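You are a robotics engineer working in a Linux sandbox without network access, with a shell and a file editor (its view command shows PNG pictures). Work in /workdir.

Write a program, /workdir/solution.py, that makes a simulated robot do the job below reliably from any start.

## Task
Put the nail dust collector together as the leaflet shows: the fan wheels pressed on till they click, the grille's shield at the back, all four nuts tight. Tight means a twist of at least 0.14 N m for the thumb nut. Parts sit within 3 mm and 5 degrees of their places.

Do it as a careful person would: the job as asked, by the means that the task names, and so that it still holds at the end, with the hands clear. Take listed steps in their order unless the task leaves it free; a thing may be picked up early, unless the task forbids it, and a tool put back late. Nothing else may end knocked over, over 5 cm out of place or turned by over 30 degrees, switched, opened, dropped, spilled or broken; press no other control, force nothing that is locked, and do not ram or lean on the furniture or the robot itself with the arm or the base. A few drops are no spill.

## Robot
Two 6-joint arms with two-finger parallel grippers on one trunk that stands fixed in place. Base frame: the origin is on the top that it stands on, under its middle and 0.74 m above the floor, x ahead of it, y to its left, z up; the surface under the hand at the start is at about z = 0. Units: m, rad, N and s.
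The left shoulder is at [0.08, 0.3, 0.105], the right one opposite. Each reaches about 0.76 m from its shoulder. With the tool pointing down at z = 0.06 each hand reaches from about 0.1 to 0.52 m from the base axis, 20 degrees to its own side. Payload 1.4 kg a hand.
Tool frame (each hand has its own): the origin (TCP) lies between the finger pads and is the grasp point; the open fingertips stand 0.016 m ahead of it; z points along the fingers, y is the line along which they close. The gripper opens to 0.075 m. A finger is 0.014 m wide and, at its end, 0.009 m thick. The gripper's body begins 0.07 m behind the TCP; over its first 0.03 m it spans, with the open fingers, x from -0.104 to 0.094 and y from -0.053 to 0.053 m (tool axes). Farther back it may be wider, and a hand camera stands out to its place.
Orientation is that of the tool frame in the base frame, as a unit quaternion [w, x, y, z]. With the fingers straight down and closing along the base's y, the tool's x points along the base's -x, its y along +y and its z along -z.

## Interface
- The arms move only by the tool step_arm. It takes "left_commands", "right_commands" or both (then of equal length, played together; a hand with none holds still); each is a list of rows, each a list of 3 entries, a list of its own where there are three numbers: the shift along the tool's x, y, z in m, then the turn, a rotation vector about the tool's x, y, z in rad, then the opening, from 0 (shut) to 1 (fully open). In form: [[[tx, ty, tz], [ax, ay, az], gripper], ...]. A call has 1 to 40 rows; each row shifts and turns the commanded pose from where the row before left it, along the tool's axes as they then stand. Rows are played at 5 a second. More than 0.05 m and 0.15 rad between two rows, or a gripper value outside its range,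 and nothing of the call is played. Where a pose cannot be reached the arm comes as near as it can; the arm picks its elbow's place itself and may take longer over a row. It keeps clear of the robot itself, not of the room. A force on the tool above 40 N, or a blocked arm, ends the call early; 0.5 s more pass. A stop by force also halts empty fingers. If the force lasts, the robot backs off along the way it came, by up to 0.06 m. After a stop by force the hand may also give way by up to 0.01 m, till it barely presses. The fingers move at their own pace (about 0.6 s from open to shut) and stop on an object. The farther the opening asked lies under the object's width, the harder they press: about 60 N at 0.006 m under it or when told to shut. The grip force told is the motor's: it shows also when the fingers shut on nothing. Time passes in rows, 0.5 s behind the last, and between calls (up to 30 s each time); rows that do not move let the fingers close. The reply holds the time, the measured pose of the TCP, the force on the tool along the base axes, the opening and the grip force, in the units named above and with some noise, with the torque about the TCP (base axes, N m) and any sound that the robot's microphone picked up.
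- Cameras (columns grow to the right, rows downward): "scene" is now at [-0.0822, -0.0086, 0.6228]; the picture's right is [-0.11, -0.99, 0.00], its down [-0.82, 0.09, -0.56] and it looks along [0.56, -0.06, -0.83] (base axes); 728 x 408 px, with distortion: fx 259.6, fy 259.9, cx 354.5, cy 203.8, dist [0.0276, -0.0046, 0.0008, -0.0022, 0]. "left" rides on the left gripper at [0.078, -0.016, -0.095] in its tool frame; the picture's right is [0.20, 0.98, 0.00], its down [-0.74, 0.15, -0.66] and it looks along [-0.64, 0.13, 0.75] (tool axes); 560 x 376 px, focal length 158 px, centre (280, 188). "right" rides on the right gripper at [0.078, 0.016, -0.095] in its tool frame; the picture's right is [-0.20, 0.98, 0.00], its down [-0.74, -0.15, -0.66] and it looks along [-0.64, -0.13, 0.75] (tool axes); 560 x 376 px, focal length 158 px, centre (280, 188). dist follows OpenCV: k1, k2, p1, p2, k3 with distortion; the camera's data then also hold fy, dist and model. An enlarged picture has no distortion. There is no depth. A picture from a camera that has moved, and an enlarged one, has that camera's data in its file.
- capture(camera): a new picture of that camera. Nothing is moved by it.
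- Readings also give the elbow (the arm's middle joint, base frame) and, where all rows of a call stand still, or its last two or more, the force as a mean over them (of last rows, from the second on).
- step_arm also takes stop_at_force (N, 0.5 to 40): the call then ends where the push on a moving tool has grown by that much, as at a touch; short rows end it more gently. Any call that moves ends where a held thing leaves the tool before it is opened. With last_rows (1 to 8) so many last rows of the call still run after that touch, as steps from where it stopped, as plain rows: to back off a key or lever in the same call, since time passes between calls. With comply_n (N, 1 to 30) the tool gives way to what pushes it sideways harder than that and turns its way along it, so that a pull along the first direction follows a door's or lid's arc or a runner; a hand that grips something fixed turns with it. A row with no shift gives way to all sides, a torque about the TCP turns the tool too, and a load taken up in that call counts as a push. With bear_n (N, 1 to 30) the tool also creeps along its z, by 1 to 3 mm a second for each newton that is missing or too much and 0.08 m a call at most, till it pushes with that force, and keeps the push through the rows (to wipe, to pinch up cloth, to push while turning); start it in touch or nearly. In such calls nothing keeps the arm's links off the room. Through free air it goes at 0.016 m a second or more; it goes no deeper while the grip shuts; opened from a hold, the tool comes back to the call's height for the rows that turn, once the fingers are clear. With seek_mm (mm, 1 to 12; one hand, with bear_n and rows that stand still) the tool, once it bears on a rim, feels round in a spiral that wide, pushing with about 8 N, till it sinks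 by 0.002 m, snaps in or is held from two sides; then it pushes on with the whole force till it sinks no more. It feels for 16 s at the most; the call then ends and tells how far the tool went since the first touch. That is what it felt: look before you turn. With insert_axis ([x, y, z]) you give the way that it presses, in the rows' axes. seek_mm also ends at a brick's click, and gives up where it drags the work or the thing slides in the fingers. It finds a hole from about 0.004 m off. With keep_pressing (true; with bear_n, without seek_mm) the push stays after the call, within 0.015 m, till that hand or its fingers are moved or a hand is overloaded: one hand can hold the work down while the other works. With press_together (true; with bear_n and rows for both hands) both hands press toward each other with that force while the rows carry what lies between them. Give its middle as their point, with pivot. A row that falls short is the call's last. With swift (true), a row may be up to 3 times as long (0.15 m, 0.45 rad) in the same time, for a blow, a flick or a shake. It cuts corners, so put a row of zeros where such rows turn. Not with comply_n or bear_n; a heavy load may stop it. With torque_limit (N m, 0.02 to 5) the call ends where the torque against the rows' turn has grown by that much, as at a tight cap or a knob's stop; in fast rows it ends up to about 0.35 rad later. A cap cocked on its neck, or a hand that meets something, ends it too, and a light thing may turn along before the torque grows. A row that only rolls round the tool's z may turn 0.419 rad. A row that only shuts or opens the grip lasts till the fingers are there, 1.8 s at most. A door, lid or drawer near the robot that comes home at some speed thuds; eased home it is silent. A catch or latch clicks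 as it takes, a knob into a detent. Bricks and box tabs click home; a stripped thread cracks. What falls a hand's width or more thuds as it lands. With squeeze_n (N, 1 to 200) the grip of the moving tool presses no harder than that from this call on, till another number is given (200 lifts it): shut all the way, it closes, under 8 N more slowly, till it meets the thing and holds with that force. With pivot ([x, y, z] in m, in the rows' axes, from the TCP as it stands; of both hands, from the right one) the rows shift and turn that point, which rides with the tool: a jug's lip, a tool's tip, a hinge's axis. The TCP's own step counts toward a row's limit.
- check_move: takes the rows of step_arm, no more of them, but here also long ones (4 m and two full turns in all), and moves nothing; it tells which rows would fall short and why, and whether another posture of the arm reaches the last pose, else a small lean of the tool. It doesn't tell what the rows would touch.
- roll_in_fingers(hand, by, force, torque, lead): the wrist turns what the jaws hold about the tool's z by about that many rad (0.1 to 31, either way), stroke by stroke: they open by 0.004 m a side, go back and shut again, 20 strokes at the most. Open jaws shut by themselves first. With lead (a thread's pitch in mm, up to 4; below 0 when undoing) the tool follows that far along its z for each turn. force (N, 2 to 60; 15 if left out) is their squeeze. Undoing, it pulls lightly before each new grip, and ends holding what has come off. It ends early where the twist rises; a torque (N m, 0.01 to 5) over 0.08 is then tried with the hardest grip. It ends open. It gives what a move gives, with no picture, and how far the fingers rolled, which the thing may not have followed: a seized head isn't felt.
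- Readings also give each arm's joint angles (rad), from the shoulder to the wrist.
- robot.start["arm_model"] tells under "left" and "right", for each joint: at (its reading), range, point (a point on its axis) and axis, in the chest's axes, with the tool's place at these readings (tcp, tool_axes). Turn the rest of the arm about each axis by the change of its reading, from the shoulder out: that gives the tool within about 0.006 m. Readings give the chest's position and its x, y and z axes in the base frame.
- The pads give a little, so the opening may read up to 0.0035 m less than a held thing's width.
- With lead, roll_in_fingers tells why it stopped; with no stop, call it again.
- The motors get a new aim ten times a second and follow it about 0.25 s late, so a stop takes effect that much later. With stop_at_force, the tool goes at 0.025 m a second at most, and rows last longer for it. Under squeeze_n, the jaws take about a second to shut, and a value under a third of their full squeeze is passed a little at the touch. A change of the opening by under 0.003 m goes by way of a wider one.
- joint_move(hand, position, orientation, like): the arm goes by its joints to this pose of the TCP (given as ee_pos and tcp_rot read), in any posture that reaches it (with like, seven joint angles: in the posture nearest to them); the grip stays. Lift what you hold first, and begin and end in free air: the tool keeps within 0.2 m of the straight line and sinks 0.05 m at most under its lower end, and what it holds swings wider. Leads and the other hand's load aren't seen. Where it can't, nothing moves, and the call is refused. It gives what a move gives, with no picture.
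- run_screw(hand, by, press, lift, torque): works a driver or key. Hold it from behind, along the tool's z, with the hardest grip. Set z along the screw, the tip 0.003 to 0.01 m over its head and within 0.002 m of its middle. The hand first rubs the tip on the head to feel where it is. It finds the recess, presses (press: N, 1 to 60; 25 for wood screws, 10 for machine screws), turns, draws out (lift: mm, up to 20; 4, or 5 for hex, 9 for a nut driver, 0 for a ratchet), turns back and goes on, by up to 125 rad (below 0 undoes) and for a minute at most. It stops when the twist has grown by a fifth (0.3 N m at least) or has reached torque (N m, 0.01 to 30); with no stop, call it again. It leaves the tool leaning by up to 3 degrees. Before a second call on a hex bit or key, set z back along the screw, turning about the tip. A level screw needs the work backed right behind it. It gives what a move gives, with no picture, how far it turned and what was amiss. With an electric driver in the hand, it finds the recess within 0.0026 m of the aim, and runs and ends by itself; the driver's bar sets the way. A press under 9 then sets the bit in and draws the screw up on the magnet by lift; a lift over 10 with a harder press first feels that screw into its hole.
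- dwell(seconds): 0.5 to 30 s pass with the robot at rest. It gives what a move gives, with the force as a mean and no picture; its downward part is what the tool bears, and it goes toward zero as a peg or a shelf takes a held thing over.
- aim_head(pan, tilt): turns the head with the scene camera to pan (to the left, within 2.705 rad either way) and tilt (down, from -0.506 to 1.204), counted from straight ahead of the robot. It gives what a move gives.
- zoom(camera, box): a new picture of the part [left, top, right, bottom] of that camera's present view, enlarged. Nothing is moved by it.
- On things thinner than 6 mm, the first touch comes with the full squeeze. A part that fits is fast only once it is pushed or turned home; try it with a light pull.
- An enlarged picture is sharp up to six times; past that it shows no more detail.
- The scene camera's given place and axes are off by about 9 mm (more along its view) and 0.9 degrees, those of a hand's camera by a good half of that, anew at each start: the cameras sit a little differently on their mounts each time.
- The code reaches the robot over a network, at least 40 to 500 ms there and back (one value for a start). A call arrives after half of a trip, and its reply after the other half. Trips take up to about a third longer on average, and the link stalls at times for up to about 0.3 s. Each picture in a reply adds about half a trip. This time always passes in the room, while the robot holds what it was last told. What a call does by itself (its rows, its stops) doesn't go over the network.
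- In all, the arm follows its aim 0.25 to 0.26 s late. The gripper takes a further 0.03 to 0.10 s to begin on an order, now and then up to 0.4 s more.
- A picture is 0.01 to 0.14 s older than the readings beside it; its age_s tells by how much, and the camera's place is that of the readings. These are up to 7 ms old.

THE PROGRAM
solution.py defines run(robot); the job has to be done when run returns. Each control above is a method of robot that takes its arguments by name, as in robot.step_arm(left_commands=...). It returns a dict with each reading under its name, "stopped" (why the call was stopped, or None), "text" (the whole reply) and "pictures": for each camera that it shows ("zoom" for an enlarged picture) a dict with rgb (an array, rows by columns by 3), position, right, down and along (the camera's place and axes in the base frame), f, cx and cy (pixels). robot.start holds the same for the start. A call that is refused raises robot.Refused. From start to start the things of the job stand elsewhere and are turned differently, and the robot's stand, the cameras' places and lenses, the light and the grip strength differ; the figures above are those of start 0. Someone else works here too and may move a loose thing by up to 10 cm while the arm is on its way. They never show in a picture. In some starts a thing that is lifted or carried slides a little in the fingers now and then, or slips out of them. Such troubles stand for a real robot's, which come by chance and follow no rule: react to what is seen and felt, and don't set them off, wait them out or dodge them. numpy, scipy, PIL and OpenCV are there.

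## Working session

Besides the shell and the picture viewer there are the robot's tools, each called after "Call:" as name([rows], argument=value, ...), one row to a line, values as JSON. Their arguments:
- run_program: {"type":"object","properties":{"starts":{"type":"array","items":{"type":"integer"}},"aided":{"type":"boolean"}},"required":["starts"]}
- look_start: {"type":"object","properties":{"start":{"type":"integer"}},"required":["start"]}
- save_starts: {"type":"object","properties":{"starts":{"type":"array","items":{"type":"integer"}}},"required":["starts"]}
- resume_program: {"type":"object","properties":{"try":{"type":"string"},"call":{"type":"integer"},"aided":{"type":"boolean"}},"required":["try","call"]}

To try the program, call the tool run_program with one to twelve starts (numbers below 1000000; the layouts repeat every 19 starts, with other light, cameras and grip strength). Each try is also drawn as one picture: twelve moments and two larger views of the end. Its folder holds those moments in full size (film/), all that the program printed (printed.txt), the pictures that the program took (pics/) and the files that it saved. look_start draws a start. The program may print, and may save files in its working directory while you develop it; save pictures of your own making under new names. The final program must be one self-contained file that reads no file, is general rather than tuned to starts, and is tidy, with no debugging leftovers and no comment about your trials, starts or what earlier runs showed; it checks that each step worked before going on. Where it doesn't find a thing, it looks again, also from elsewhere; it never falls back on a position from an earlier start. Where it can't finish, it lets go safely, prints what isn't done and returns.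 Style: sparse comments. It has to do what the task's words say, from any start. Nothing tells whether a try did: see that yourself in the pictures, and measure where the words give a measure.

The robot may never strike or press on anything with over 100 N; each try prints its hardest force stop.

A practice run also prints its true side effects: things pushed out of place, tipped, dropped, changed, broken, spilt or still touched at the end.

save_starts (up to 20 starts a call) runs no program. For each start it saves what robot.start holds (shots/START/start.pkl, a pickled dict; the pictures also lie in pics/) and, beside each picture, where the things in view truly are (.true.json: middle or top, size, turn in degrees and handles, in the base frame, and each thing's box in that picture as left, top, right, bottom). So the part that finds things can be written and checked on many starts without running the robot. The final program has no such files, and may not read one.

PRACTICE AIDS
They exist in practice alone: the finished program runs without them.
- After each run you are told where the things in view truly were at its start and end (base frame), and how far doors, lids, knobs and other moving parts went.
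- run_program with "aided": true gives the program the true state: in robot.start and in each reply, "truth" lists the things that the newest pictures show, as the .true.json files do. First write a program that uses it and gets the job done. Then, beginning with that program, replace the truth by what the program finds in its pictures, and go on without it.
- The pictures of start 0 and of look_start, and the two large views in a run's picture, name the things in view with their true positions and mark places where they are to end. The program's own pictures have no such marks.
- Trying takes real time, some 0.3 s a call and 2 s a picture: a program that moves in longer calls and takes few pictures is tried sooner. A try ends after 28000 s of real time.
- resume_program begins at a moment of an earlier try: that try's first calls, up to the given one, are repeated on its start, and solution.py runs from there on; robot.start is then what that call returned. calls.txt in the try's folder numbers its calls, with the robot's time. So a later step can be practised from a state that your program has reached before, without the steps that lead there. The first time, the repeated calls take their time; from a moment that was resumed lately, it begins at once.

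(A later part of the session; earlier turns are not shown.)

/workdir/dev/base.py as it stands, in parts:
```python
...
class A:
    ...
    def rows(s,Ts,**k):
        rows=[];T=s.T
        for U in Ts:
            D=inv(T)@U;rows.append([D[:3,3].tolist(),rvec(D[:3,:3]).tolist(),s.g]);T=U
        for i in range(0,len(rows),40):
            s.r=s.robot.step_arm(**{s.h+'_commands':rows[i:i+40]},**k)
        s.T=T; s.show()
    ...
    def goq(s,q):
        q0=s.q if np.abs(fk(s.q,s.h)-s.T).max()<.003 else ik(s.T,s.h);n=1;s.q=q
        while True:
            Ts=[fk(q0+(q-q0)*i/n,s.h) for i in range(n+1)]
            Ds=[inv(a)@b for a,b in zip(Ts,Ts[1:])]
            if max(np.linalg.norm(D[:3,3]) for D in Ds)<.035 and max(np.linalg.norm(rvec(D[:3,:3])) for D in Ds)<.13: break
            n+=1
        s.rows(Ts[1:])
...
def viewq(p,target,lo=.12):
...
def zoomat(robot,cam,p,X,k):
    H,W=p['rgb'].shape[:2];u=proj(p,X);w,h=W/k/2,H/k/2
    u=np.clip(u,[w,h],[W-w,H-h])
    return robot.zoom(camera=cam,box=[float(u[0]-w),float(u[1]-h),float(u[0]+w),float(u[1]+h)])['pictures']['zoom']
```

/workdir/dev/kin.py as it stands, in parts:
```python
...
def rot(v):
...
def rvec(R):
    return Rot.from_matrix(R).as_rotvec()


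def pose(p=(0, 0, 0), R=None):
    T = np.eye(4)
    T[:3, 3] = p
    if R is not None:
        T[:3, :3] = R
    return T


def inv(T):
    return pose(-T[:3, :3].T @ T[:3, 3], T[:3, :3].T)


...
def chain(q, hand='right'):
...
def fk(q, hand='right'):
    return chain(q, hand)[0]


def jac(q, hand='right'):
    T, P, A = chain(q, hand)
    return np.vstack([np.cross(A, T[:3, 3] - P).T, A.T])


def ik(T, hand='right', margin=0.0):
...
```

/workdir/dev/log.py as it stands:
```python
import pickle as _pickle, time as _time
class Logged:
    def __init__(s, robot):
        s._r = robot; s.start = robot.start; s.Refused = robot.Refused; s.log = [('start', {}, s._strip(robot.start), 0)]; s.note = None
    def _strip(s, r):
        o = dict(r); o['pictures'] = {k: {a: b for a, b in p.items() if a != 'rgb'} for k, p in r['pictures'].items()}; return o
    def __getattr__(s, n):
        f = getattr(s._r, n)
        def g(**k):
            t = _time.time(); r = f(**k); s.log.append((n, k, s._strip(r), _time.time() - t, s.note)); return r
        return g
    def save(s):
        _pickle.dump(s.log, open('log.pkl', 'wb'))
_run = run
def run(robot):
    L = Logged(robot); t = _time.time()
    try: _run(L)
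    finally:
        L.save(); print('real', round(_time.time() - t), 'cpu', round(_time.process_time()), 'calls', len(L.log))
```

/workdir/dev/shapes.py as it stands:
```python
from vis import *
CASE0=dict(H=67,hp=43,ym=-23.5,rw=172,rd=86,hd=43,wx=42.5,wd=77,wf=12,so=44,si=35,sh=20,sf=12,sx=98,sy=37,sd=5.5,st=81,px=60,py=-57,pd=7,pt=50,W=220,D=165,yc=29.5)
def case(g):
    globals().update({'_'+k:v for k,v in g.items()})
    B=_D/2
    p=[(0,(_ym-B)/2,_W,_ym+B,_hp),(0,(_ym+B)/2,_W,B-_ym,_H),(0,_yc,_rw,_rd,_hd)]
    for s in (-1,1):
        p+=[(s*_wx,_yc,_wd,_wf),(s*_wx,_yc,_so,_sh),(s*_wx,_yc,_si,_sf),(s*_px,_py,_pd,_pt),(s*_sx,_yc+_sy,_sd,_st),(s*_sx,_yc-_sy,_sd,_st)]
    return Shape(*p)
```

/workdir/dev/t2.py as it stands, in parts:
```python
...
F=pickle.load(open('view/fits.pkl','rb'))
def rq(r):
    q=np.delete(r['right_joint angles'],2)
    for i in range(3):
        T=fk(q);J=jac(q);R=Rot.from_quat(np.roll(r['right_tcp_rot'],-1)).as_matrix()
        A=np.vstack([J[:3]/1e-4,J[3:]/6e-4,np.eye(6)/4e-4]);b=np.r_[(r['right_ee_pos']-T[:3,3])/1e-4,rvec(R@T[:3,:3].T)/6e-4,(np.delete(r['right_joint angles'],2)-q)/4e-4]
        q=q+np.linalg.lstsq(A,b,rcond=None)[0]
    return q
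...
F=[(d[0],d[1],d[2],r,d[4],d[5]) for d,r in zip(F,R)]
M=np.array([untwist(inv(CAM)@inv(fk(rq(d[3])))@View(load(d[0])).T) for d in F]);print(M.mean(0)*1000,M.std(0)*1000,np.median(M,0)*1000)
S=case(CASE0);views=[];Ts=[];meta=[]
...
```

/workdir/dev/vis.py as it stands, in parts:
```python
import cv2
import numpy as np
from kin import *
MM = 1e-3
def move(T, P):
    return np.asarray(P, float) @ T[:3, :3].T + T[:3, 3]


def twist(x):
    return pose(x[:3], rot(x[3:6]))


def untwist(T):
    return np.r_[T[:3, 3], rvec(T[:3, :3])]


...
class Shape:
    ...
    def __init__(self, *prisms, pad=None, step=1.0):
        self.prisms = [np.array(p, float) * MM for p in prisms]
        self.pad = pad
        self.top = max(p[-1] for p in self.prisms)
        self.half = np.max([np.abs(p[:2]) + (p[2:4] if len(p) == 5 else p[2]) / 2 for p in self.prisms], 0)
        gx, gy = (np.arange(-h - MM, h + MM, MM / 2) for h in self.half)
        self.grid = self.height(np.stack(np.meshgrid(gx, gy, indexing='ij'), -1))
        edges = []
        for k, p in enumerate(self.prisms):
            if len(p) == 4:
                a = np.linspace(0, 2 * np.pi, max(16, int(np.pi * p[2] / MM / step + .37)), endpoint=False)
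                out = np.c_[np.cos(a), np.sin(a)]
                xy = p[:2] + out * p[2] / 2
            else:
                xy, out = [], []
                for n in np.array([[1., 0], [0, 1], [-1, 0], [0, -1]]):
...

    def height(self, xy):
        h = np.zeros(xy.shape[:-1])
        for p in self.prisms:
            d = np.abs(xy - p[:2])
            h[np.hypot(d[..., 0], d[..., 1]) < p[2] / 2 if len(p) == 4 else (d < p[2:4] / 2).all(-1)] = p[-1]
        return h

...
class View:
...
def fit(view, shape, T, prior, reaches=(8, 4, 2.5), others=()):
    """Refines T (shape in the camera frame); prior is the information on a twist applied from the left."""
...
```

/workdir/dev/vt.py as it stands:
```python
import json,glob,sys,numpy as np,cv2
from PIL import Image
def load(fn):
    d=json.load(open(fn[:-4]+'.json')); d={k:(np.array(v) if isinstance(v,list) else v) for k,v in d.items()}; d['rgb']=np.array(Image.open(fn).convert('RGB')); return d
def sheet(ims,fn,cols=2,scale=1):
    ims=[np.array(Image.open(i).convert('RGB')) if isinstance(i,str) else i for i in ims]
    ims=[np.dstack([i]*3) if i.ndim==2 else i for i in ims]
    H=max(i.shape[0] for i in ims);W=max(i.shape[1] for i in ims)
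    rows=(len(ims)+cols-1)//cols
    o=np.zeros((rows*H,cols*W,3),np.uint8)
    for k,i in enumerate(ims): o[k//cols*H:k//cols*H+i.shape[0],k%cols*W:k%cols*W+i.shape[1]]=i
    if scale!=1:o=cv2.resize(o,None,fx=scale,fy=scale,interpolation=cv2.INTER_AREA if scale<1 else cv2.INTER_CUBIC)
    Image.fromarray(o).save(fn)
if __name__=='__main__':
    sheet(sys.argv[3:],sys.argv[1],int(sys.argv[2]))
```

```bash
cd /workdir; python3 - <<'EOF'
s=open('dev/vis.py').read()
s=s.replace("""        gx, gy = (np.arange(-h - MM, h + MM, MM / 2) for h in self.half)
        self.grid = self.height(np.stack(np.meshgrid(gx, gy, indexing='ij'), -1))
""","")
s=s.replace("""    def height(self, xy):""","""    @cached_property
    def grid(self):
        gx, gy = (np.arange(-h - MM, h + MM, MM / 2) for h in self.half)
        return self.height(np.stack(np.meshgrid(gx, gy, indexing='ij'), -1))

    def height(self, xy):""")
s=s.replace("import cv2\n","from functools import cached_property\nimport cv2\n")
open('dev/vis.py','w').write(s)
s=open('dev/t2.py').read()
head=s[:s.index('M=np.array')]
open('dev/t3.py','w').write(head+'''
g,meta=pickle.load(open('view/case.pkl','rb'));S=case(g);out=[]
X0=[np.r_[np.radians([0.05,1.32,-0.9,-1.35,0.97,1.52]),np.array([5.16,4.35,-6.41])/1e3,np.radians([.29,-.39,1.62]),-.00526,-.00737,0],np.r_[np.radians([-0.23,0.59,0.38,-0.5,-2.2,-0.91]),np.array([-6.33,4.01,0.74])/1e3,np.radians([0,.91,-.35]),.0022,-.0026,.0026]]
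for s in (0,1):
    D=F[36*s:36*s+36];W=D[0][4];x=X0[s];o=[]
    for d in D:
        v=View(load(d[0]));v.mask=d[5];q=rq(d[3])
        T=inv(fk(q+x[:6])@CAM@twist(x[6:12]))@W@twist([x[12],x[13],0,0,0,x[14]])
        T,ql,H=fit(v,S,T,np.diag(1/np.array([.01,.01,.01,.03,.03,.03])**2),(6,4,2.5,2))
        o.append((q,T,H,ql,v.T))
    out.append((W,o))
pickle.dump(out,open('view/cal.pkl','wb'))
''')
EOF
python3 dev/t3.py; cat > dev/t4.py <<'EOF'
import sys; sys.path.insert(0,'dev')
from ba import *
import pickle
np.set_printoptions(precision=2,suppress=True,linewidth=200)
CAM=pose([.078,.016,-.095],Rot.from_matrix(np.array([[-.2028,.9792,0],[-.7385,-.153,-.6567],[-.6431,-.133,.7541]]).T).as_matrix())
def grav(q):
    T,P,A=chain(q)
    ms=[((P[1]+P[2])/2,1.47,1),((P[2]+P[3])/2,.98,2),(P[4],.47,3),((P[4]+P[5])/2,.4,4),(move(T,[-.04,0,-.09]),.65,5)]
    return np.array([sum(A[j]@np.cross(c-P[j],[0,0,-9.81*m]) for c,m,l in ms if l>=j) for j in range(6)])
for W,o in pickle.load(open('view/cal.pkl','rb')):
    Q=np.array([d[0] for d in o]);dirn=np.sign(np.diff(Q,axis=0,prepend=Q[:1]));G=np.array([grav(q) for q in Q])
    print('q',np.mean([d[3] for d in o]),'sig',np.median([np.sqrt(np.diag(np.linalg.inv(d[2]))) for d in o],0)*1000)
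    for name,feats in (('off',[]),('grav',[G]),('dir',[dirn]),('grav+dir',[G,dirn]),('grav+sg',[G,np.tanh(G/.05)]),('lin',[Q-Q.mean(0)]),('lin+grav',[Q-Q.mean(0),G]),('all',[G,dirn,np.tanh(G/.05),Q-Q.mean(0)])):
        def res(x):
            dq=x[:6]+sum(f*x[15+6*k:21+6*k] for k,f in enumerate(feats))+0*Q
            return np.concatenate([untwist(inv(fk(q+e)@CAM@twist(x[6:12]))@W@twist([x[12],x[13],0,0,0,x[14]])@inv(d[1]))*[1,1,1,.15,.15,.15]*1000 for d,q,e in zip(o,Q,dq)]+[x*10,x[12:15]*[1000,1000,100]])
        r=least_squares(res,np.zeros(15+6*len(feats)),loss='soft_l1')
        print(name,'rms',r.fun[:216].reshape(-1,6).std(0),'off',np.degrees(r.x[:6]),'mount',r.x[6:9]*1e3,np.degrees(r.x[9:12]));
        if feats:print('     ',np.degrees(r.x[15:]).reshape(-1,6).tolist().__repr__() and np.degrees(r.x[15:]))
EOF
python3 dev/t4.py
```

```text
q 0.8002016299492882 sig [0.53 0.59 0.39 2.63 2.26 2.  ]
off rms [0.68 0.78 0.52 0.45 0.56 0.53] off [ 0.79  0.44 -0.48 -1.6   0.68  1.77] mount [ 7.13  0.09 -1.49] [ 0.26 -1.    1.35]
grav rms [0.67 0.79 0.5  0.42 0.44 0.48] off [ 0.75  0.01 -0.41 -1.36  0.66  1.75] mount [ 7.12 -1.27  0.35] [ 0.21 -1.01  1.32]
      [ 0.    0.02 -0.05  0.62  0.02  0.67]
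dir rms [0.54 0.62 0.47 0.44 0.45 0.51] off [ 0.82  0.56 -0.57 -1.63  0.67  1.76] mount [ 7.13  0.27 -1.57] [ 0.27 -1.01  1.33]
      [-0.11 -0.03  0.02 -0.03 -0.05 -0.04]
grav+dir rms [0.55 0.63 0.43 0.4  0.35 0.45] off [ 0.79  0.29 -0.53 -1.45  0.66  1.75] mount [ 7.14 -0.85 -0.1 ] [ 0.21 -1.01  1.32]
      [-0.    0.01 -0.04  0.55 -0.   -0.57 -0.11 -0.03  0.01 -0.   -0.05 -0.04]
grav+sg rms [0.67 0.79 0.49 0.42 0.45 0.49] off [ 0.75  0.   -0.21 -1.37  0.66  1.75] mount [ 7.11 -1.3   0.3 ] [ 0.24 -1.01  1.32]
      [ 0.    0.02 -0.05  0.6  -1.08 -0.02 -0.    0.   -0.21  0.01  0.12  0.2 ]
lin rms [0.6  0.74 0.55 0.41 0.41 0.5 ] off [ 0.74  0.21 -0.44 -1.4   0.66  1.75] mount [ 7.19 -0.36 -0.5 ] [ 0.22 -1.    1.33]
      [-0.27 -0.14 -0.33 -0.82 -0.82 -0.04]
lin+grav rms [0.59 0.72 0.5  0.45 0.43 0.5 ] off [ 0.71 -1.75  1.44 -1.95  0.65  1.75] mount [ 7.18  0.41 -1.31] [ 0.2  -1.02  1.32]
      [-0.23 -2.42 -0.32 -0.02 -0.67 -0.04  0.    0.3  -0.29  0.74 -0.24 -0.78]
all rms [0.49 0.62 0.45 0.43 0.37 0.45] off [ 0.72 -0.92  1.   -2.03  0.66  1.76] mount [ 7.2   0.7  -1.75] [ 0.22 -1.03  1.32]
      [ 0.    0.32 -0.38  0.55 -0.41 -0.03 -0.11 -0.03  0.02  0.01 -0.05 -0.04  0.   -0.92  1.    0.04  0.05 -0.23  0.06 -2.63 -0.32 -0.21  0.07 -0.02]
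q 0.880098950280859 sig [0.46 0.53 0.35 2.41 2.   1.8 ]
off rms [0.7  0.79 0.77 0.45 0.52 0.52] off [-0.85  0.05  0.4  -0.24 -2.51 -1.01] mount [-6.08  0.14  5.05] [-0.05  0.91 -0.48]
grav rms [0.7  0.77 0.76 0.47 0.49 0.48] off [-0.88 -0.28 -0.63  0.03 -2.55 -1.03] mount [-6.13 -1.06  6.51] [-0.04  0.88 -0.53]
      [-0.    0.03  0.14  0.32  1.21 -0.86]
dir rms [0.62 0.66 0.54 0.43 0.42 0.51] off [-0.81  0.19  0.25 -0.24 -2.52 -1.01] mount [-6.01  0.03  4.99] [-0.06  0.89 -0.5 ]
      [-0.14 -0.06  0.   -0.04 -0.02 -0.07]
grav+dir rms [0.62 0.63 0.52 0.45 0.39 0.48] off [-0.83 -0.09 -1.04  0.04 -2.54 -1.02] mount [-6.02 -1.1   6.35] [-0.06  0.86 -0.53]
      [ 0.    0.03  0.19  0.25  0.79 -1.91 -0.14 -0.06 -0.01 -0.02 -0.   -0.07]
grav+sg rms [0.71 0.77 0.75 0.46 0.49 0.47] off [-0.88 -0.14 -0.3  -0.03 -2.54 -1.03] mount [-6.13 -0.95  6.29] [ 0.01  0.87 -0.53]
      [-0.    0.03  0.14  0.26 -0.8  -0.06  0.   -0.14 -0.3   0.02  0.22 -0.25]
lin rms [0.56 0.82 0.8  0.45 0.44 0.5 ] off [-0.88 -0.08  0.49 -0.22 -2.56 -1.03] mount [-6.06  0.15  5.51] [-0.06  0.88 -0.53]
      [-0.37 -0.17 -0.3  -0.56 -1.2   0.05]
lin+grav rms [0.53 0.77 0.77 0.48 0.47 0.49] off [-0.87  0.51 -1.88 -0.09 -2.56 -1.03] mount [-6.13 -0.47  6.4 ] [-0.05  0.87 -0.54]
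      [-0.47  0.71 -0.37 -0.06 -0.35  0.06  0.   -0.09  0.4   0.26  1.47 -0.91]
all rms [0.57 0.61 0.55 0.44 0.41 0.46] off [-0.84  0.4  -1.1   0.09 -2.54 -1.  ] mount [-6.06 -1.11  6.34] [ 0.01  0.84 -0.53]
      [ 0.   -0.14  0.43  0.01 -0.28 -0.06 -0.14 -0.06 -0.   -0.01 -0.   -0.09  0.    0.4  -1.1   0.01  0.21 -0.47  0.11  1.15 -0.3  -0.33  0.79 -0.  ]
```

```bash
cd /workdir; cat > dev/e5.py <<'EOF'
def rq(r):
    q=np.delete(r['right_joint angles'],2)
    for i in range(2):
        T=fk(q);J=jac(q);R=Rot.from_quat(np.roll(r['right_tcp_rot'],-1)).as_matrix()
        A=np.vstack([J[:3]/1e-4,J[3:]/6e-4,np.eye(6)/4e-4]);b=np.r_[(r['right_ee_pos']-T[:3,3])/1e-4,rvec(R@T[:3,:3].T)/6e-4,(np.delete(r['right_joint angles'],2)-q)/4e-4]
        q=q+np.linalg.lstsq(A,b,rcond=None)[0]
    return q
def run(robot):
    a=A(robot); a.show=lambda:None
    for k,(pos,roll) in enumerate((([.33,-.3,.11],0.),([.42,-.3,.11],1.),([.25,-.2,.07],-1.))):
        T=pose(pos,rot([0,np.pi,0])@rot([0,0,roll]));q=ik(T)
        a.goq(ik(pose(np.array(pos)+[0,0,.015],T[:3,:3])))
        r=robot.joint_move(hand='right',position=list(pos),orientation=np.roll(Rot.from_matrix(T[:3,:3]).as_quat(),1).tolist()); a.T=T; a.q=q
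        up=ik(pose(np.array(pos)+[0,0,.012],T[:3,:3]))-q
        for name,b,n in (('fast',np.array([.015,-.04,-.035,.035,.03,.03]),1),('slow',np.array([.015,-.04,-.035,.035,.03,.03]),3),('big',np.array([.025,-.06,-.06,.06,.05,.05]),2),('dither',np.array([.012,-.03,-.03,.025,.025,.025]),0)):
            c=q.copy()
            for it in range(7):
                robot.note=('rep',k,name,it,q,c.copy())
                if n: a.rows([fk(c+b),fk(c+b)]+[fk(c+b*(1-(i+1)/n)) for i in range(n)])
                else: a.rows([fk(c+b*s) for s in (1,1,-.8,-.8,.65,.65,-.5,-.5,.4,.4,-.3,-.3,0)])
                if it<5:c=c-(rq(a.r)-q)*(1 if it==0 else .7)
            for it in range(3):
                c=c+[0,.01,0,0,0,0];robot.note=('dn',k,name,it,q,c.copy());a.rows([fk(c)])
        robot.note=None
        a.rows([T])
EOF
cat > dev/e6.py <<'EOF'
def look(a,robot,X,az,el,d,k,name):
    X=np.array(X);c=X+d*np.array([np.cos(az)*np.cos(el),np.sin(az)*np.cos(el),np.sin(el)])
    q=viewq(c,X,.11);a.goq(q);robot.note=('part',name)
    C=a.T@CAM;p=dict(position=C[:3,3],right=C[:3,0],down=C[:3,1],along=C[:3,2],f=158.4,cx=280,cy=188,rgb=np.zeros((376,560)))
    zoomat(robot,'right',p,X,k);robot.note=None
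def run(robot):
    a=A(robot); a.show=lambda:None
    tr={}
    for c in robot.start['truth']: tr.setdefault(c['name'].split()[-1],[]).append(c['centre'])
    a.goq(ik(pose([.2,-.1,.08],rot([0,np.pi,0])@rot([0,0,-2.4]))))
    for g in (1,.7,.4,.15,0):
        a.g=g;a.rows([a.T]*4);robot.note=('fing',g)
        robot.zoom(camera='right',box=[140,140,420,328]);robot.zoom(camera='right',box=[210,140,350,234]);robot.note=None
    a.g=1
    for name,d,k in (('wheel',.15,2.6),('motor',.14,4),('nut',.14,5),('grille',.22,1.5),('guard',.2,1.6),('filter',.17,2.4),('rest',.2,1.5),('case',.17,3.5)):
        X=tr[name][1 if name=='wheel' else 0];az0=np.arctan2(X[1]+.3,X[0]-.06)
        if name=='case':X=np.array(X)+[-.051,.01,-.02]
        for az,el in ((np.pi,.9),(2.,.8),(-2.,.8),(np.pi,1.45)):
            if name in('guard','grille') and az==2.:az=2.5
            look(a,robot,X,az0+az,el+(.3 if name=='case' and el<1 else 0),d,k,name)
    a.goq(np.array([.2,.2,1.3,.6,1.57,0]))
    robot.aim_head(pan=0,tilt=.6)
    p=robot.capture(camera='scene')['pictures']['scene']
    for roll in (0,1.2,-1.9):
        a.goq(np.array([.45,.3,1.9,-.3,2.4,roll]));robot.note=('side',roll)
        zoomat(robot,'scene',p,(a.T@[-.02,0,-.04,1])[:3],3.5)
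        robot.capture(camera='left')
EOF
sed -i "s/    print('view'.*//" dev/base.py
cat dev/kin.py dev/base.py dev/e6.py dev/log.py > solution.py; python3 -c "
exec(open('solution.py').read())
print(ik(pose([.2,-.1,.08],rot([0,np.pi,0])@rot([0,0,-2.4]))))
for roll in (0,1.2,-1.9):print(fk(np.array([.45,.3,1.9,-.3,2.4,roll])))
for k,(pos,roll) in enumerate((([.33,-.3,.11],0.),([.42,-.3,.11],1.),([.25,-.2,.07],-1.))):print(ik(pose(np.array(pos)+[0,0,.015],rot([0,np.pi,0])@rot([0,0,roll]))))
"
```

```text
[ 1.1329 -0.0527  2.0565  1.1378  1.5708 -1.2671]
[[-0.2911  0.3345  0.8963  0.5577]
 [-0.1406  0.9117 -0.386  -0.1958]
 [-0.9463 -0.2384 -0.2184  0.1597]
 [ 0.      0.      0.      1.    ]]
[[ 0.2063  0.3925  0.8963  0.5796]
 [ 0.7988  0.4614 -0.386  -0.1545]
 [-0.5651  0.7956 -0.2184  0.1764]
 [ 0.      0.      0.      1.    ]]
[[-0.2224 -0.3836  0.8963  0.5607]
 [-0.8173 -0.4278 -0.386  -0.2256]
 [ 0.5315 -0.8184 -0.2184  0.2247]
 [ 0.      0.      0.      1.    ]]
[ 0.      0.1589  1.6536  1.3291  1.5708 -0.    ]
[-0.0962  0.4478  1.2745  1.4193  1.5708  0.9038]
[ 0.57   -0.0552  2.0387  1.1581  1.5708 -0.43  ]
```

```bash
cd /workdir; sed -i 's/\[.45,.3,1.9,-.3,2.4,roll\]/[.3,-.1,2.05,-.35,.3,roll]/; s/for roll in (0,1.2,-1.9)/for roll in (0,1.0,-.6)/; s/robot.aim_head(pan=0,tilt=.6)/robot.aim_head(pan=-.1,tilt=.7)/' dev/e6.py; sed -i "/robot.capture(camera='left')/d" dev/e6.py;  cat dev/kin.py dev/base.py dev/e6.py dev/log.py > solution.py; python3 -c "
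exec(open('solution.py').read())
for roll in (0,1.,-.6):print(fk(np.array([.3,-.1,2.05,-.35,.3,roll])))"
```

```text
[[-0.0279 -0.9996 -0.0001  0.3619]
 [-0.0086  0.0001  1.     -0.0402]
 [-0.9996  0.0279 -0.0086  0.2851]
 [ 0.      0.      0.      1.    ]]
[[-0.8562 -0.5166 -0.0001  0.3255]
 [-0.0046  0.0073  1.     -0.04  ]
 [-0.5166  0.8562 -0.0086  0.3064]
 [ 0.      0.      0.      1.    ]]
[[ 0.5414 -0.8408 -0.0001  0.3869]
 [-0.0072 -0.0048  1.     -0.0401]
 [-0.8407 -0.5414 -0.0086  0.2921]
 [ 0.      0.      0.      1.    ]]
```

Call:
run_program(starts=[7], aided=true)

```text
start 7: the program ran to its end; ended at 322 s after 89 calls; force stops 0; side effects: none; picture: runs/008_start7/film.png
truly, at the start (base frame, m): dust collector case middle [0.457, -0.222, 0.041], turned 135.0 degrees; fan motor middle [0.353, -0.077, 0.014], turned 26.0 degrees; pleated filter middle [0.55, -0.402, 0.011], turned 95.0 degrees; fan motor middle [0.081, -0.128, 0.014], turned -100.0 degrees; pleated filter middle [0.642, -0.491, 0.011], turned -137.0 degrees; fan guard middle [0.496, -0.557, 0.011], turned 130.0 degrees; top grille middle [0.337, -0.39, 0.014], turned 138.0 degrees; wrist rest middle [0.708, -0.358, 0.018], turned 145.0 degrees; fan wheel middle [0.202, -0.255, 0.008], turned -92.0 degrees; fan wheel middle [0.232, -0.044, 0.008], turned 146.0 degrees; thumb nut middle [0.41, -0.038, 0.008], turned -77.0 degrees; thumb nut middle [0.369, -0.002, 0.008], turned -5.0 degrees; thumb nut middle [0.195, 0.03, 0.008], turned 167.0 degrees; thumb nut middle [0.298, 0.06, 0.008], turned -170.0 degrees; bamboo tray middle [0.252, 0.426, 0.015], turned 45.0 degrees; dust collector leaflet middle [0.255, -0.587, 0.133], turned 138.0 degrees
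truly, at the end (base frame, m): dust collector case middle [0.457, -0.222, 0.041], turned 135.0 degrees; fan motor middle [0.353, -0.077, 0.014], turned 26.0 degrees; pleated filter middle [0.55, -0.402, 0.011], turned 95.0 degrees; fan guard middle [0.496, -0.557, 0.011], turned 130.0 degrees; top grille middle [0.337, -0.39, 0.014], turned 138.0 degrees; wrist rest middle [0.708, -0.358, 0.018], turned 145.0 degrees; fan wheel middle [0.202, -0.255, 0.008], turned -92.0 degrees; fan wheel middle [0.232, -0.044, 0.008], turned 146.0 degrees; thumb nut middle [0.41, -0.038, 0.008], turned -77.0 degrees; thumb nut middle [0.369, -0.002, 0.008], turned -5.0 degrees; thumb nut middle [0.195, 0.03, 0.008], turned 167.0 degrees; thumb nut middle [0.298, 0.06, 0.008], turned -170.0 degrees; bamboo tray middle [0.252, 0.426, 0.015], turned 45.0 degrees
real 450 cpu 181 calls 90
```

```bash
cd /workdir; cat dev/kin.py dev/base.py dev/e5.py dev/log.py > solution.py
```

```text
(no output)
```

Call:
run_program(starts=[7,2])

```text
start 7: the program ran to its end; ended at 209 s after 129 calls; force stops 0; side effects: none; picture: runs/009_start7/film.png
truly, at the start (base frame, m): dust collector case middle [0.457, -0.222, 0.041], turned 135.0 degrees; fan motor middle [0.353, -0.077, 0.014], turned 26.0 degrees; pleated filter middle [0.55, -0.402, 0.011], turned 95.0 degrees; fan motor middle [0.081, -0.128, 0.014], turned -100.0 degrees; pleated filter middle [0.642, -0.491, 0.011], turned -137.0 degrees; fan guard middle [0.496, -0.557, 0.011], turned 130.0 degrees; top grille middle [0.337, -0.39, 0.014], turned 138.0 degrees; wrist rest middle [0.708, -0.358, 0.018], turned 145.0 degrees; fan wheel middle [0.202, -0.255, 0.008], turned -92.0 degrees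; fan wheel middle [0.232, -0.044, 0.008], turned 146.0 degrees; thumb nut middle [0.41, -0.038, 0.008], turned -77.0 degrees; thumb nut middle [0.369, -0.002, 0.008], turned -5.0 degrees; thumb nut middle [0.195, 0.03, 0.008], turned 167.0 degrees; thumb nut middle [0.298, 0.06, 0.008], turned -170.0 degrees; bamboo tray middle [0.252, 0.426, 0.015], turned 45.0 degrees; dust collector leaflet middle [0.255, -0.587, 0.133], turned 138.0 degrees
truly, at the end (base frame, m): dust collector case middle [0.457, -0.222, 0.041], turned 135.0 degrees; fan motor middle [0.353, -0.077, 0.014], turned 26.0 degrees; pleated filter middle [0.55, -0.402, 0.011], turned 95.0 degrees; fan motor middle [0.081, -0.128, 0.014], turned -100.0 degrees; fan guard middle [0.496, -0.557, 0.011], turned 130.0 degrees; top grille middle [0.337, -0.39, 0.014], turned 138.0 degrees; wrist rest middle [0.708, -0.358, 0.018], turned 145.0 degrees; fan wheel middle [0.202, -0.255, 0.008], turned -92.0 degrees; fan wheel middle [0.232, -0.044, 0.008], turned 146.0 degrees; thumb nut middle [0.41, -0.038, 0.008], turned -77.0 degrees; thumb nut middle [0.369, -0.002, 0.008], turned -5.0 degrees; thumb nut middle [0.195, 0.03, 0.008], turned 167.0 degrees; thumb nut middle [0.298, 0.06, 0.008], turned -170.0 degrees; bamboo tray middle [0.252, 0.426, 0.015], turned 45.0 degrees; dust collector leaflet middle [0.255, -0.587, 0.133], turned 138.0 degrees
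real 180 cpu 2 calls 130

start 2: the program crashed; ended at 99 s after 66 calls; force stops 0; side effects: none; picture: runs/009_start2/film.png
truly, at the start (base frame, m): dust collector case middle [0.486, -0.269, 0.041], turned 143.0 degrees; fan motor middle [0.291, 0.009, 0.014], turned -33.0 degrees; pleated filter middle [0.548, -0.476, 0.011], turned 134.0 degrees; fan motor middle [0.264, -0.107, 0.014], turned -133.0 degrees; pleated filter middle [0.657, -0.524, 0.011], turned 145.0 degrees; fan guard middle [0.486, -0.584, 0.011], turned -54.0 degrees; top grille middle [0.317, -0.406, 0.014], turned 141.0 degrees; wrist rest middle [0.713, -0.428, 0.018], turned 135.0 degrees; fan wheel middle [0.19, -0.23, 0.008], turned -34.0 degrees; fan wheel middle [0.063, -0.103, 0.008], turned -21.0 degrees; thumb nut middle [0.348, -0.121, 0.008], turned -135.0 degrees; thumb nut middle [0.403, -0.017, 0.008], turned 113.0 degrees; thumb nut middle [0.231, -0.154, 0.008], turned -58.0 degrees; thumb nut middle [0.171, -0.094, 0.008], turned 83.0 degrees; bamboo tray middle [0.288, 0.391, 0.015], turned 45.0 degrees; dust collector leaflet middle [0.242, -0.609, 0.133], turned 132.0 degrees
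truly, at the end (base frame, m): dust collector case middle [0.486, -0.269, 0.041], turned 143.0 degrees; fan motor middle [0.291, 0.009, 0.014], turned -33.0 degrees; pleated filter middle [0.548, -0.476, 0.011], turned 134.0 degrees; fan motor middle [0.264, -0.107, 0.014], turned -133.0 degrees; pleated filter middle [0.657, -0.524, 0.011], turned 145.0 degrees; fan guard middle [0.486, -0.584, 0.011], turned -54.0 degrees; top grille middle [0.317, -0.406, 0.014], turned 141.0 degrees; wrist rest middle [0.713, -0.428, 0.018], turned 135.0 degrees; fan wheel middle [0.19, -0.23, 0.008], turned -34.0 degrees; fan wheel middle [0.063, -0.103, 0.008], turned -21.0 degrees; thumb nut middle [0.348, -0.121, 0.008], turned -135.0 degrees; thumb nut middle [0.403, -0.017, 0.008], turned 113.0 degrees; thumb nut middle [0.231, -0.154, 0.008], turned -58.0 degrees; thumb nut middle [0.171, -0.094, 0.008], turned 83.0 degrees; bamboo tray middle [0.288, 0.391, 0.015], turned 45.0 degrees; dust collector leaflet middle [0.242, -0.609, 0.133], turned 132.0 degrees
real 88 cpu 1 calls 66
Traceback (most recent call last):
  File "solution.py", line 171, in run
    try: _run(L)
         ~~~~^^^
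  File "solution.py", line 148, in run
    if n: a.rows([fk(c+b),fk(c+b)]+[fk(c+b*(1-(i+1)/n)) for i in range(n)])
          ~~~~~~^^^^^^^^^^^^^^^^^^^^^^^^^^^^^^^^^^^^^^^^^^^^^^^^^^^^^^^^^^^
  File "solution.py", line 97, in rows
    s.r=s.robot.step_arm(**{s.h+'_commands':rows[i:i+40]},**k)
        ~~~~~~~~~~~~~~~~^^^^^^^^^^^^^^^^^^^^^^^^^^^^^^^^^^^^^^
  File "solution.py", line 164, in g
    t = _time.time(); r = f(**k); s.log.append((n, k, s._strip(r), _time.time() - t, s.note)); return r
                          ~^^^^^
Refused: row 1 steps farther than a row can; nothing moved
```

```bash
cd /workdir; cat > dev/t.py <<'EOF'
import sys; sys.path.insert(0,'dev')
exec(open('dev/kin.py').read()); exec(open('dev/base.py').read()); exec(open('dev/e5.py').read())
import pickle
np.set_printoptions(precision=1,suppress=True,linewidth=200)
for s in (7,2):
    L=pickle.load(open(f'runs/009_start{s}/log.pkl','rb'))
    print([(round(e[2]['clock']-L[i][2]['clock'],1),round(e[3],1),e[2]['right_ee_pos']) for i,e in enumerate(L[1:]) if e[0]=='joint_move'])
    last=None
    for e in L[1:]:
        if not e[4]: continue
        k,p,name,it,q,c=e[4]
        d=(np.array(e[2]['right_ee_pos'])-fk(q)[:3,3])*1000
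        if (p,name)!=last: print('\n',s,p,name,end=' ');last=(p,name)
        print('dn' if k=='dn' else '',d,end='')
        if k=='rep' and it==6: print('\n      dq',(rq(e[2])-q)*1000,'lag',(rq(e[2])-c)*1000,end='')
EOF
python3 dev/t.py;  z=($(ls runs/008_start7/pics/*zoom.png)); echo ${#z[@]}; python3 dev/vt.py view/a.png 3 ${z[0]} ${z[4]} ${z[8]} ${z[1]} ${z[5]} ${z[9]} ${z[@]: -3}
```

```text
[(1.0, 0.8, [0.3309, -0.2983, 0.1115]), (0.9, 1.5, [0.4198, -0.2986, 0.1164]), (0.9, 0.8, [0.2504, -0.1985, 0.0727])]

 7 0 fast  [1.4 0.7 5.6] [-0.4 -0.1 -0.1] [ 0.  -0.6  0.2] [ 0.1 -0.9 -0.7] [-1.3  0.4 -0.9] [ 0.2  0.4 -0.6] [-0.2  0.2 -0.1]
      dq [ 1.4 -2.1  2.9 -2.6  0.5  1.7] lag [  4.1 -15.9  -1.4   1.3   6.2   2.9]dn [-0.2 -0.2 -3.6]dn [-0.2  0.  -5.6]dn [-0.5 -0.1 -9. ]
 7 0 slow  [-1.2  0.2  4.4] [0.4 0.4 0.1] [ 0.   0.5 -0.4] [ 0.3  0.2 -0.1] [ 0.5 -0.9  1.4] [-0.1  0.1 -0.9] [ 0.1  0.1 -1.2]
      dq [-0.3  5.7 -1.   1.  -1.7 -0.1] lag [ 4.1 -9.4 -5.9  6.8  6.6  9.3]dn [ 0.1 -0.2 -5. ]dn [-0.4 -0.2 -7.7]dn [ -0.4   0.1 -10.7]
 7 0 big  [-0.7  2.2  3.2] [ 0.7 -1.8 -0.3] [-1.2 -1.2 -0.5] [ 0.6 -0.9  1.6] [0.6 0.6 0.2] [-0.6 -0.7 -0.1] [ 1.  -0.3  0.2]
      dq [ 0.1  3.3 -4.4  0.9  3.3  3.4] lag [  3.2  -6.2 -10.9   8.3   8.6   8.4]dn [-0.4 -0.6 -2.2]dn [-0.5 -0.4 -5.3]dn [-0.5 -0.5 -8.8]
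 7 0 dither  [-0.5 -0.3 -1.5] [0.  0.3 1. ] [-1.1  1.1  0.2] [ 0.3 -0.4 -1. ] [0.6 0.9 0.9] [-0.2 -0.2  0.3] [2.2 0.4 1. ]
      dq [  2.2   7.4 -13.3   5.3   0.2  -3.3] lag [ 4.8  3.8 -5.9  0.7 -1.3 -1.4]dn [2.3 0.3 0.8]dn [ 2.   0.2 -2.1]dn [ 1.8  0.6 -2.8]
 7 1 fast  [0.5 0.8 4.2] [ 1.  -0.4  2.4] [-0.5 -0.4 -1. ] [ 0.  -0.6  1.4] [0.  0.2 0.6] [-0.3  0.2 -0.9] [-1.7  0.7  2.1]
      dq [ 1.9 -4.8 -0.9  7.1  0.7 -1.6] lag [  3.4 -18.4  -9.8  12.5   6.7   4.3]dn [-1.6  0.3 -6.2]dn [-1.4  0.4 -8.6]dn [ -1.4   0.2 -10.9]
 7 1 slow  [-0.2  0.3  5.2] [0.4 0.3 1.4] [-1.2  0.9 -0.8] [ 1.3 -0.8 -1.1] [-0.2 -1.  -0.2] [-0.1  0.8  0.5] [-0.7  0.8  0.3]
      dq [ 2.  -1.   0.5  2.1 -0.1 -1.5] lag [  5.6 -11.6  -5.    7.3   8.5   6.5]dn [-1.1  0.8 -2.2]dn [-1.4  0.7 -8.4]dn [ -1.2   0.4 -11.3]
 7 1 big  [0.1 1.3 5.7] [ 0.1 -0.8  0.6] [-1.3 -0.4  0.3] [ 0.9  2.1 -0.8] [-0.9 -0.3  0.9] [-0.4 -0.1 -0.1] [-0.7 -1.2 -0.3]
      dq [-4.  -3.9  6.6 -4.2 -1.6 -3.6] lag [  3.3 -18.6   0.4   6.5   6.1   5.5]dn [-1.8 -1.1 -6.9]dn [-0.3 -1.4 -9.4]dn [  0.   -1.  -12.3]
 7 1 dither  [-0.9  0.8 -1.5] [ 0.9 -0.6  1.4] [0.1 1.2 0.6] [-0.2  0.3 -2.8] [-0.6  0.3 -1. ] [-0.5 -0.9 -0.9] [-1.2 -0.3  0. ]
      dq [-1.3  0.7 -0.5  5.1  0.1  0.2] lag [3.3 5.  4.6 3.5 1.  4.2]dn [-1.1 -0.2 -0.1]dn [-0.6 -1.1 -0.5]dn [-1.5 -0.6 -5.1]
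 7 2 fast  [0.2 0.9 3.1] [-1.2 -0.7 -0.8] [ 1.2 -0.1  1.2] [0.5 1.1 1.6] [ 0.7 -0.3  0.5] [-1.6 -0.4 -0.5] [-1.9 -0.8 -1.3]
      dq [-1.3 -9.5 14.1 -7.9 -4.9 -3. ] lag [  3.3 -18.4   2.7   1.7   1.3   4.9]dn [-2.6 -1.3 -4.3]dn [-2.8 -1.6 -6.2]dn [-3.2 -1.9 -8.4]
 7 2 slow  [ 0.  -0.   3.5] [0.  1.  0.7] [-0.1 -0.8  0.1] [-0.5  0.3 -0.8] [ 0.   0.1 -0.2] [-1.  -0.  -0.2] [-0.5  0.4  0.3]
      dq [ 2.3  1.8 -2.4  4.   0.6  3.8] lag [ 6.9 -9.4 -5.9 10.6  5.9 11.5]dn [-0.9  0.4 -2.3]dn [-1.4 -0.5 -4.2]dn [-1.8 -0.8 -6.6]
 7 2 big  [-0.7 -0.4  3.7] [ 0.   0.5 -0.5] [-0.1  1.2  0.1] [0.3 1.3 0.4] [-0.5 -0.7 -0.8] [-0.3 -0.3  0.4] [-0.8 -0.7  1.4]
      dq [-1.  -8.9  2.3  2.9  0.1 -0.6] lag [  8.  -17.7  -2.5  10.7   6.5  10.2]dn [-1.2 -1.2 -1.4]dn [-1.8 -1.5 -3.3]dn [-1.4 -1.4 -5.3]
 7 2 dither  [-1.2  0.4  0.5] [-0.3  0.1 -0.8] [0.  0.8 0.4] [-0.1 -0.  -1.4] [-0.1  0.2 -0.2] [-0.9 -0.9  0.3] [ 0.1 -0.3  0.5]
      dq [-3.1 -2.2 -0.   0.8 -1.9 -0.7] lag [ 3.3 -1.4  3.  -0.5 -2.   3.4]dn [ 0.1 -0.1  0.3]dn [-0.5 -0.3 -1.8]dn [-0.9 -0.4 -3.7][(1.0, 0.8, [0.3304, -0.2984, 0.1098]), (0.9, 1.3, [0.4201, -0.2989, 0.1145])]

 2 0 fast  [ 2.2 -0.4  4.1] [-1.5  0.3  2.1] [-0.8  0.  -0.7] [1.  1.5 0.9] [-1.   0.8  1. ] [ 0.4  0.  -0.5] [-0.4  1.  -1.7]
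      dq [ 6.8  1.1  6.2 -5.4  5.5  2.9] lag [ 11.4 -16.   -1.9   0.4   7.8  12.5]dn [-1.4  0.  -7.8]dn [-1.1  0.  -9.4]dn [ -1.2  -0.4 -12.6]
 2 0 slow  [ 1.1 -0.9  5.4] [-0.9  0.6 -1.2] [-0.7  0.6 -0.2] [-0.4  1.1 -0.9] [ 0.8 -0.7  0.9] [-0.8 -1.1 -0.5] [ 0.  -1.  -0.1]
      dq [-2.6  1.2 -1.   0.8  0.2 -5.5] lag [ 0.4 -9.3 -6.9  6.   6.1  4. ]dn [ 0.3 -1.  -3.8]dn [ 0.  -0.9 -6.1]dn [-0.2 -0.6 -8.8]
 2 0 big  [-0.4  0.9  3.3] [ 2.   1.2 -0.2] [-0.5 -0.2  1.1] [-1.1  0.3  0.8] [ 0.8 -0.8  0. ] [-1.  -1.5 -1.5] [ 0.  -1.1 -0.4]
      dq [-3.2  3.2 -1.2  1.4  0.3 -3.1] lag [  3.1 -11.4  -5.2   3.3   7.7   7.5]dn [-0.7 -1.4 -5.3]dn [-0.9 -1.7 -6.1]dn [-0.8 -1.9 -9.6]
 2 0 dither  [ 0.8 -0.1 -0.2] [-1.7  0.8 -1.5] [-0.9  0.6  0. ] [ 1.  -0.9  0.1] [-0.2 -0.5 -0.3] [-0.6  0.  -0.1] [-0.2  0.3  1.7]
      dq [-0.  -3.7 -2.5  3.9 -1.9 -0. ] lag [-1.7 -3.8  3.4  0.1 -4.3 -3.9]dn [-0.2  0.6  1.2]dn [-0.8 -0.6 -1.4]dn [-0.9  0.4 -5.1]
 2 1 fast  [-1.   0.   5.3] [ 1.6  0.3 -0.2] [-0.6 -1.5 -0.1] [ 0.1 -0.4  0.4] [1.2 1.  3. ] [-1.   0.8 -5.8] [ 1.1  0.1 -0.3]
      dq [ 0.6  1.3 -1.1 -2.6  0.3  0. ] lag [  2.3 -15.1  -9.8   1.9   5.5   1.4]dn [ 0.2  0.3 -6.2]dn [ -1.3   0.5 -12. ]dn [ -0.8   0.2 -13.3]
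 2 1 slow  [-1.7 -0.4  3.9] [2.3 0.6 0.6] [-0.6  1.2  0.9] [ 0.2 -0.3  0.9] [ 0.7 -0.8  0.6] [ 0.  -0.5  1.6] [ 0.5 -1.3  2.1]
      dq [-3.1 -0.7 -7.5  5.2  0.4 -1.7] lag [  1.9 -15.4 -14.   10.1  11.7   6.9]dn [-0.1 -0.7 -4.2]dn [-1.1 -1.1 -8.8]dn [ -0.5  -1.2 -10.2]45
```

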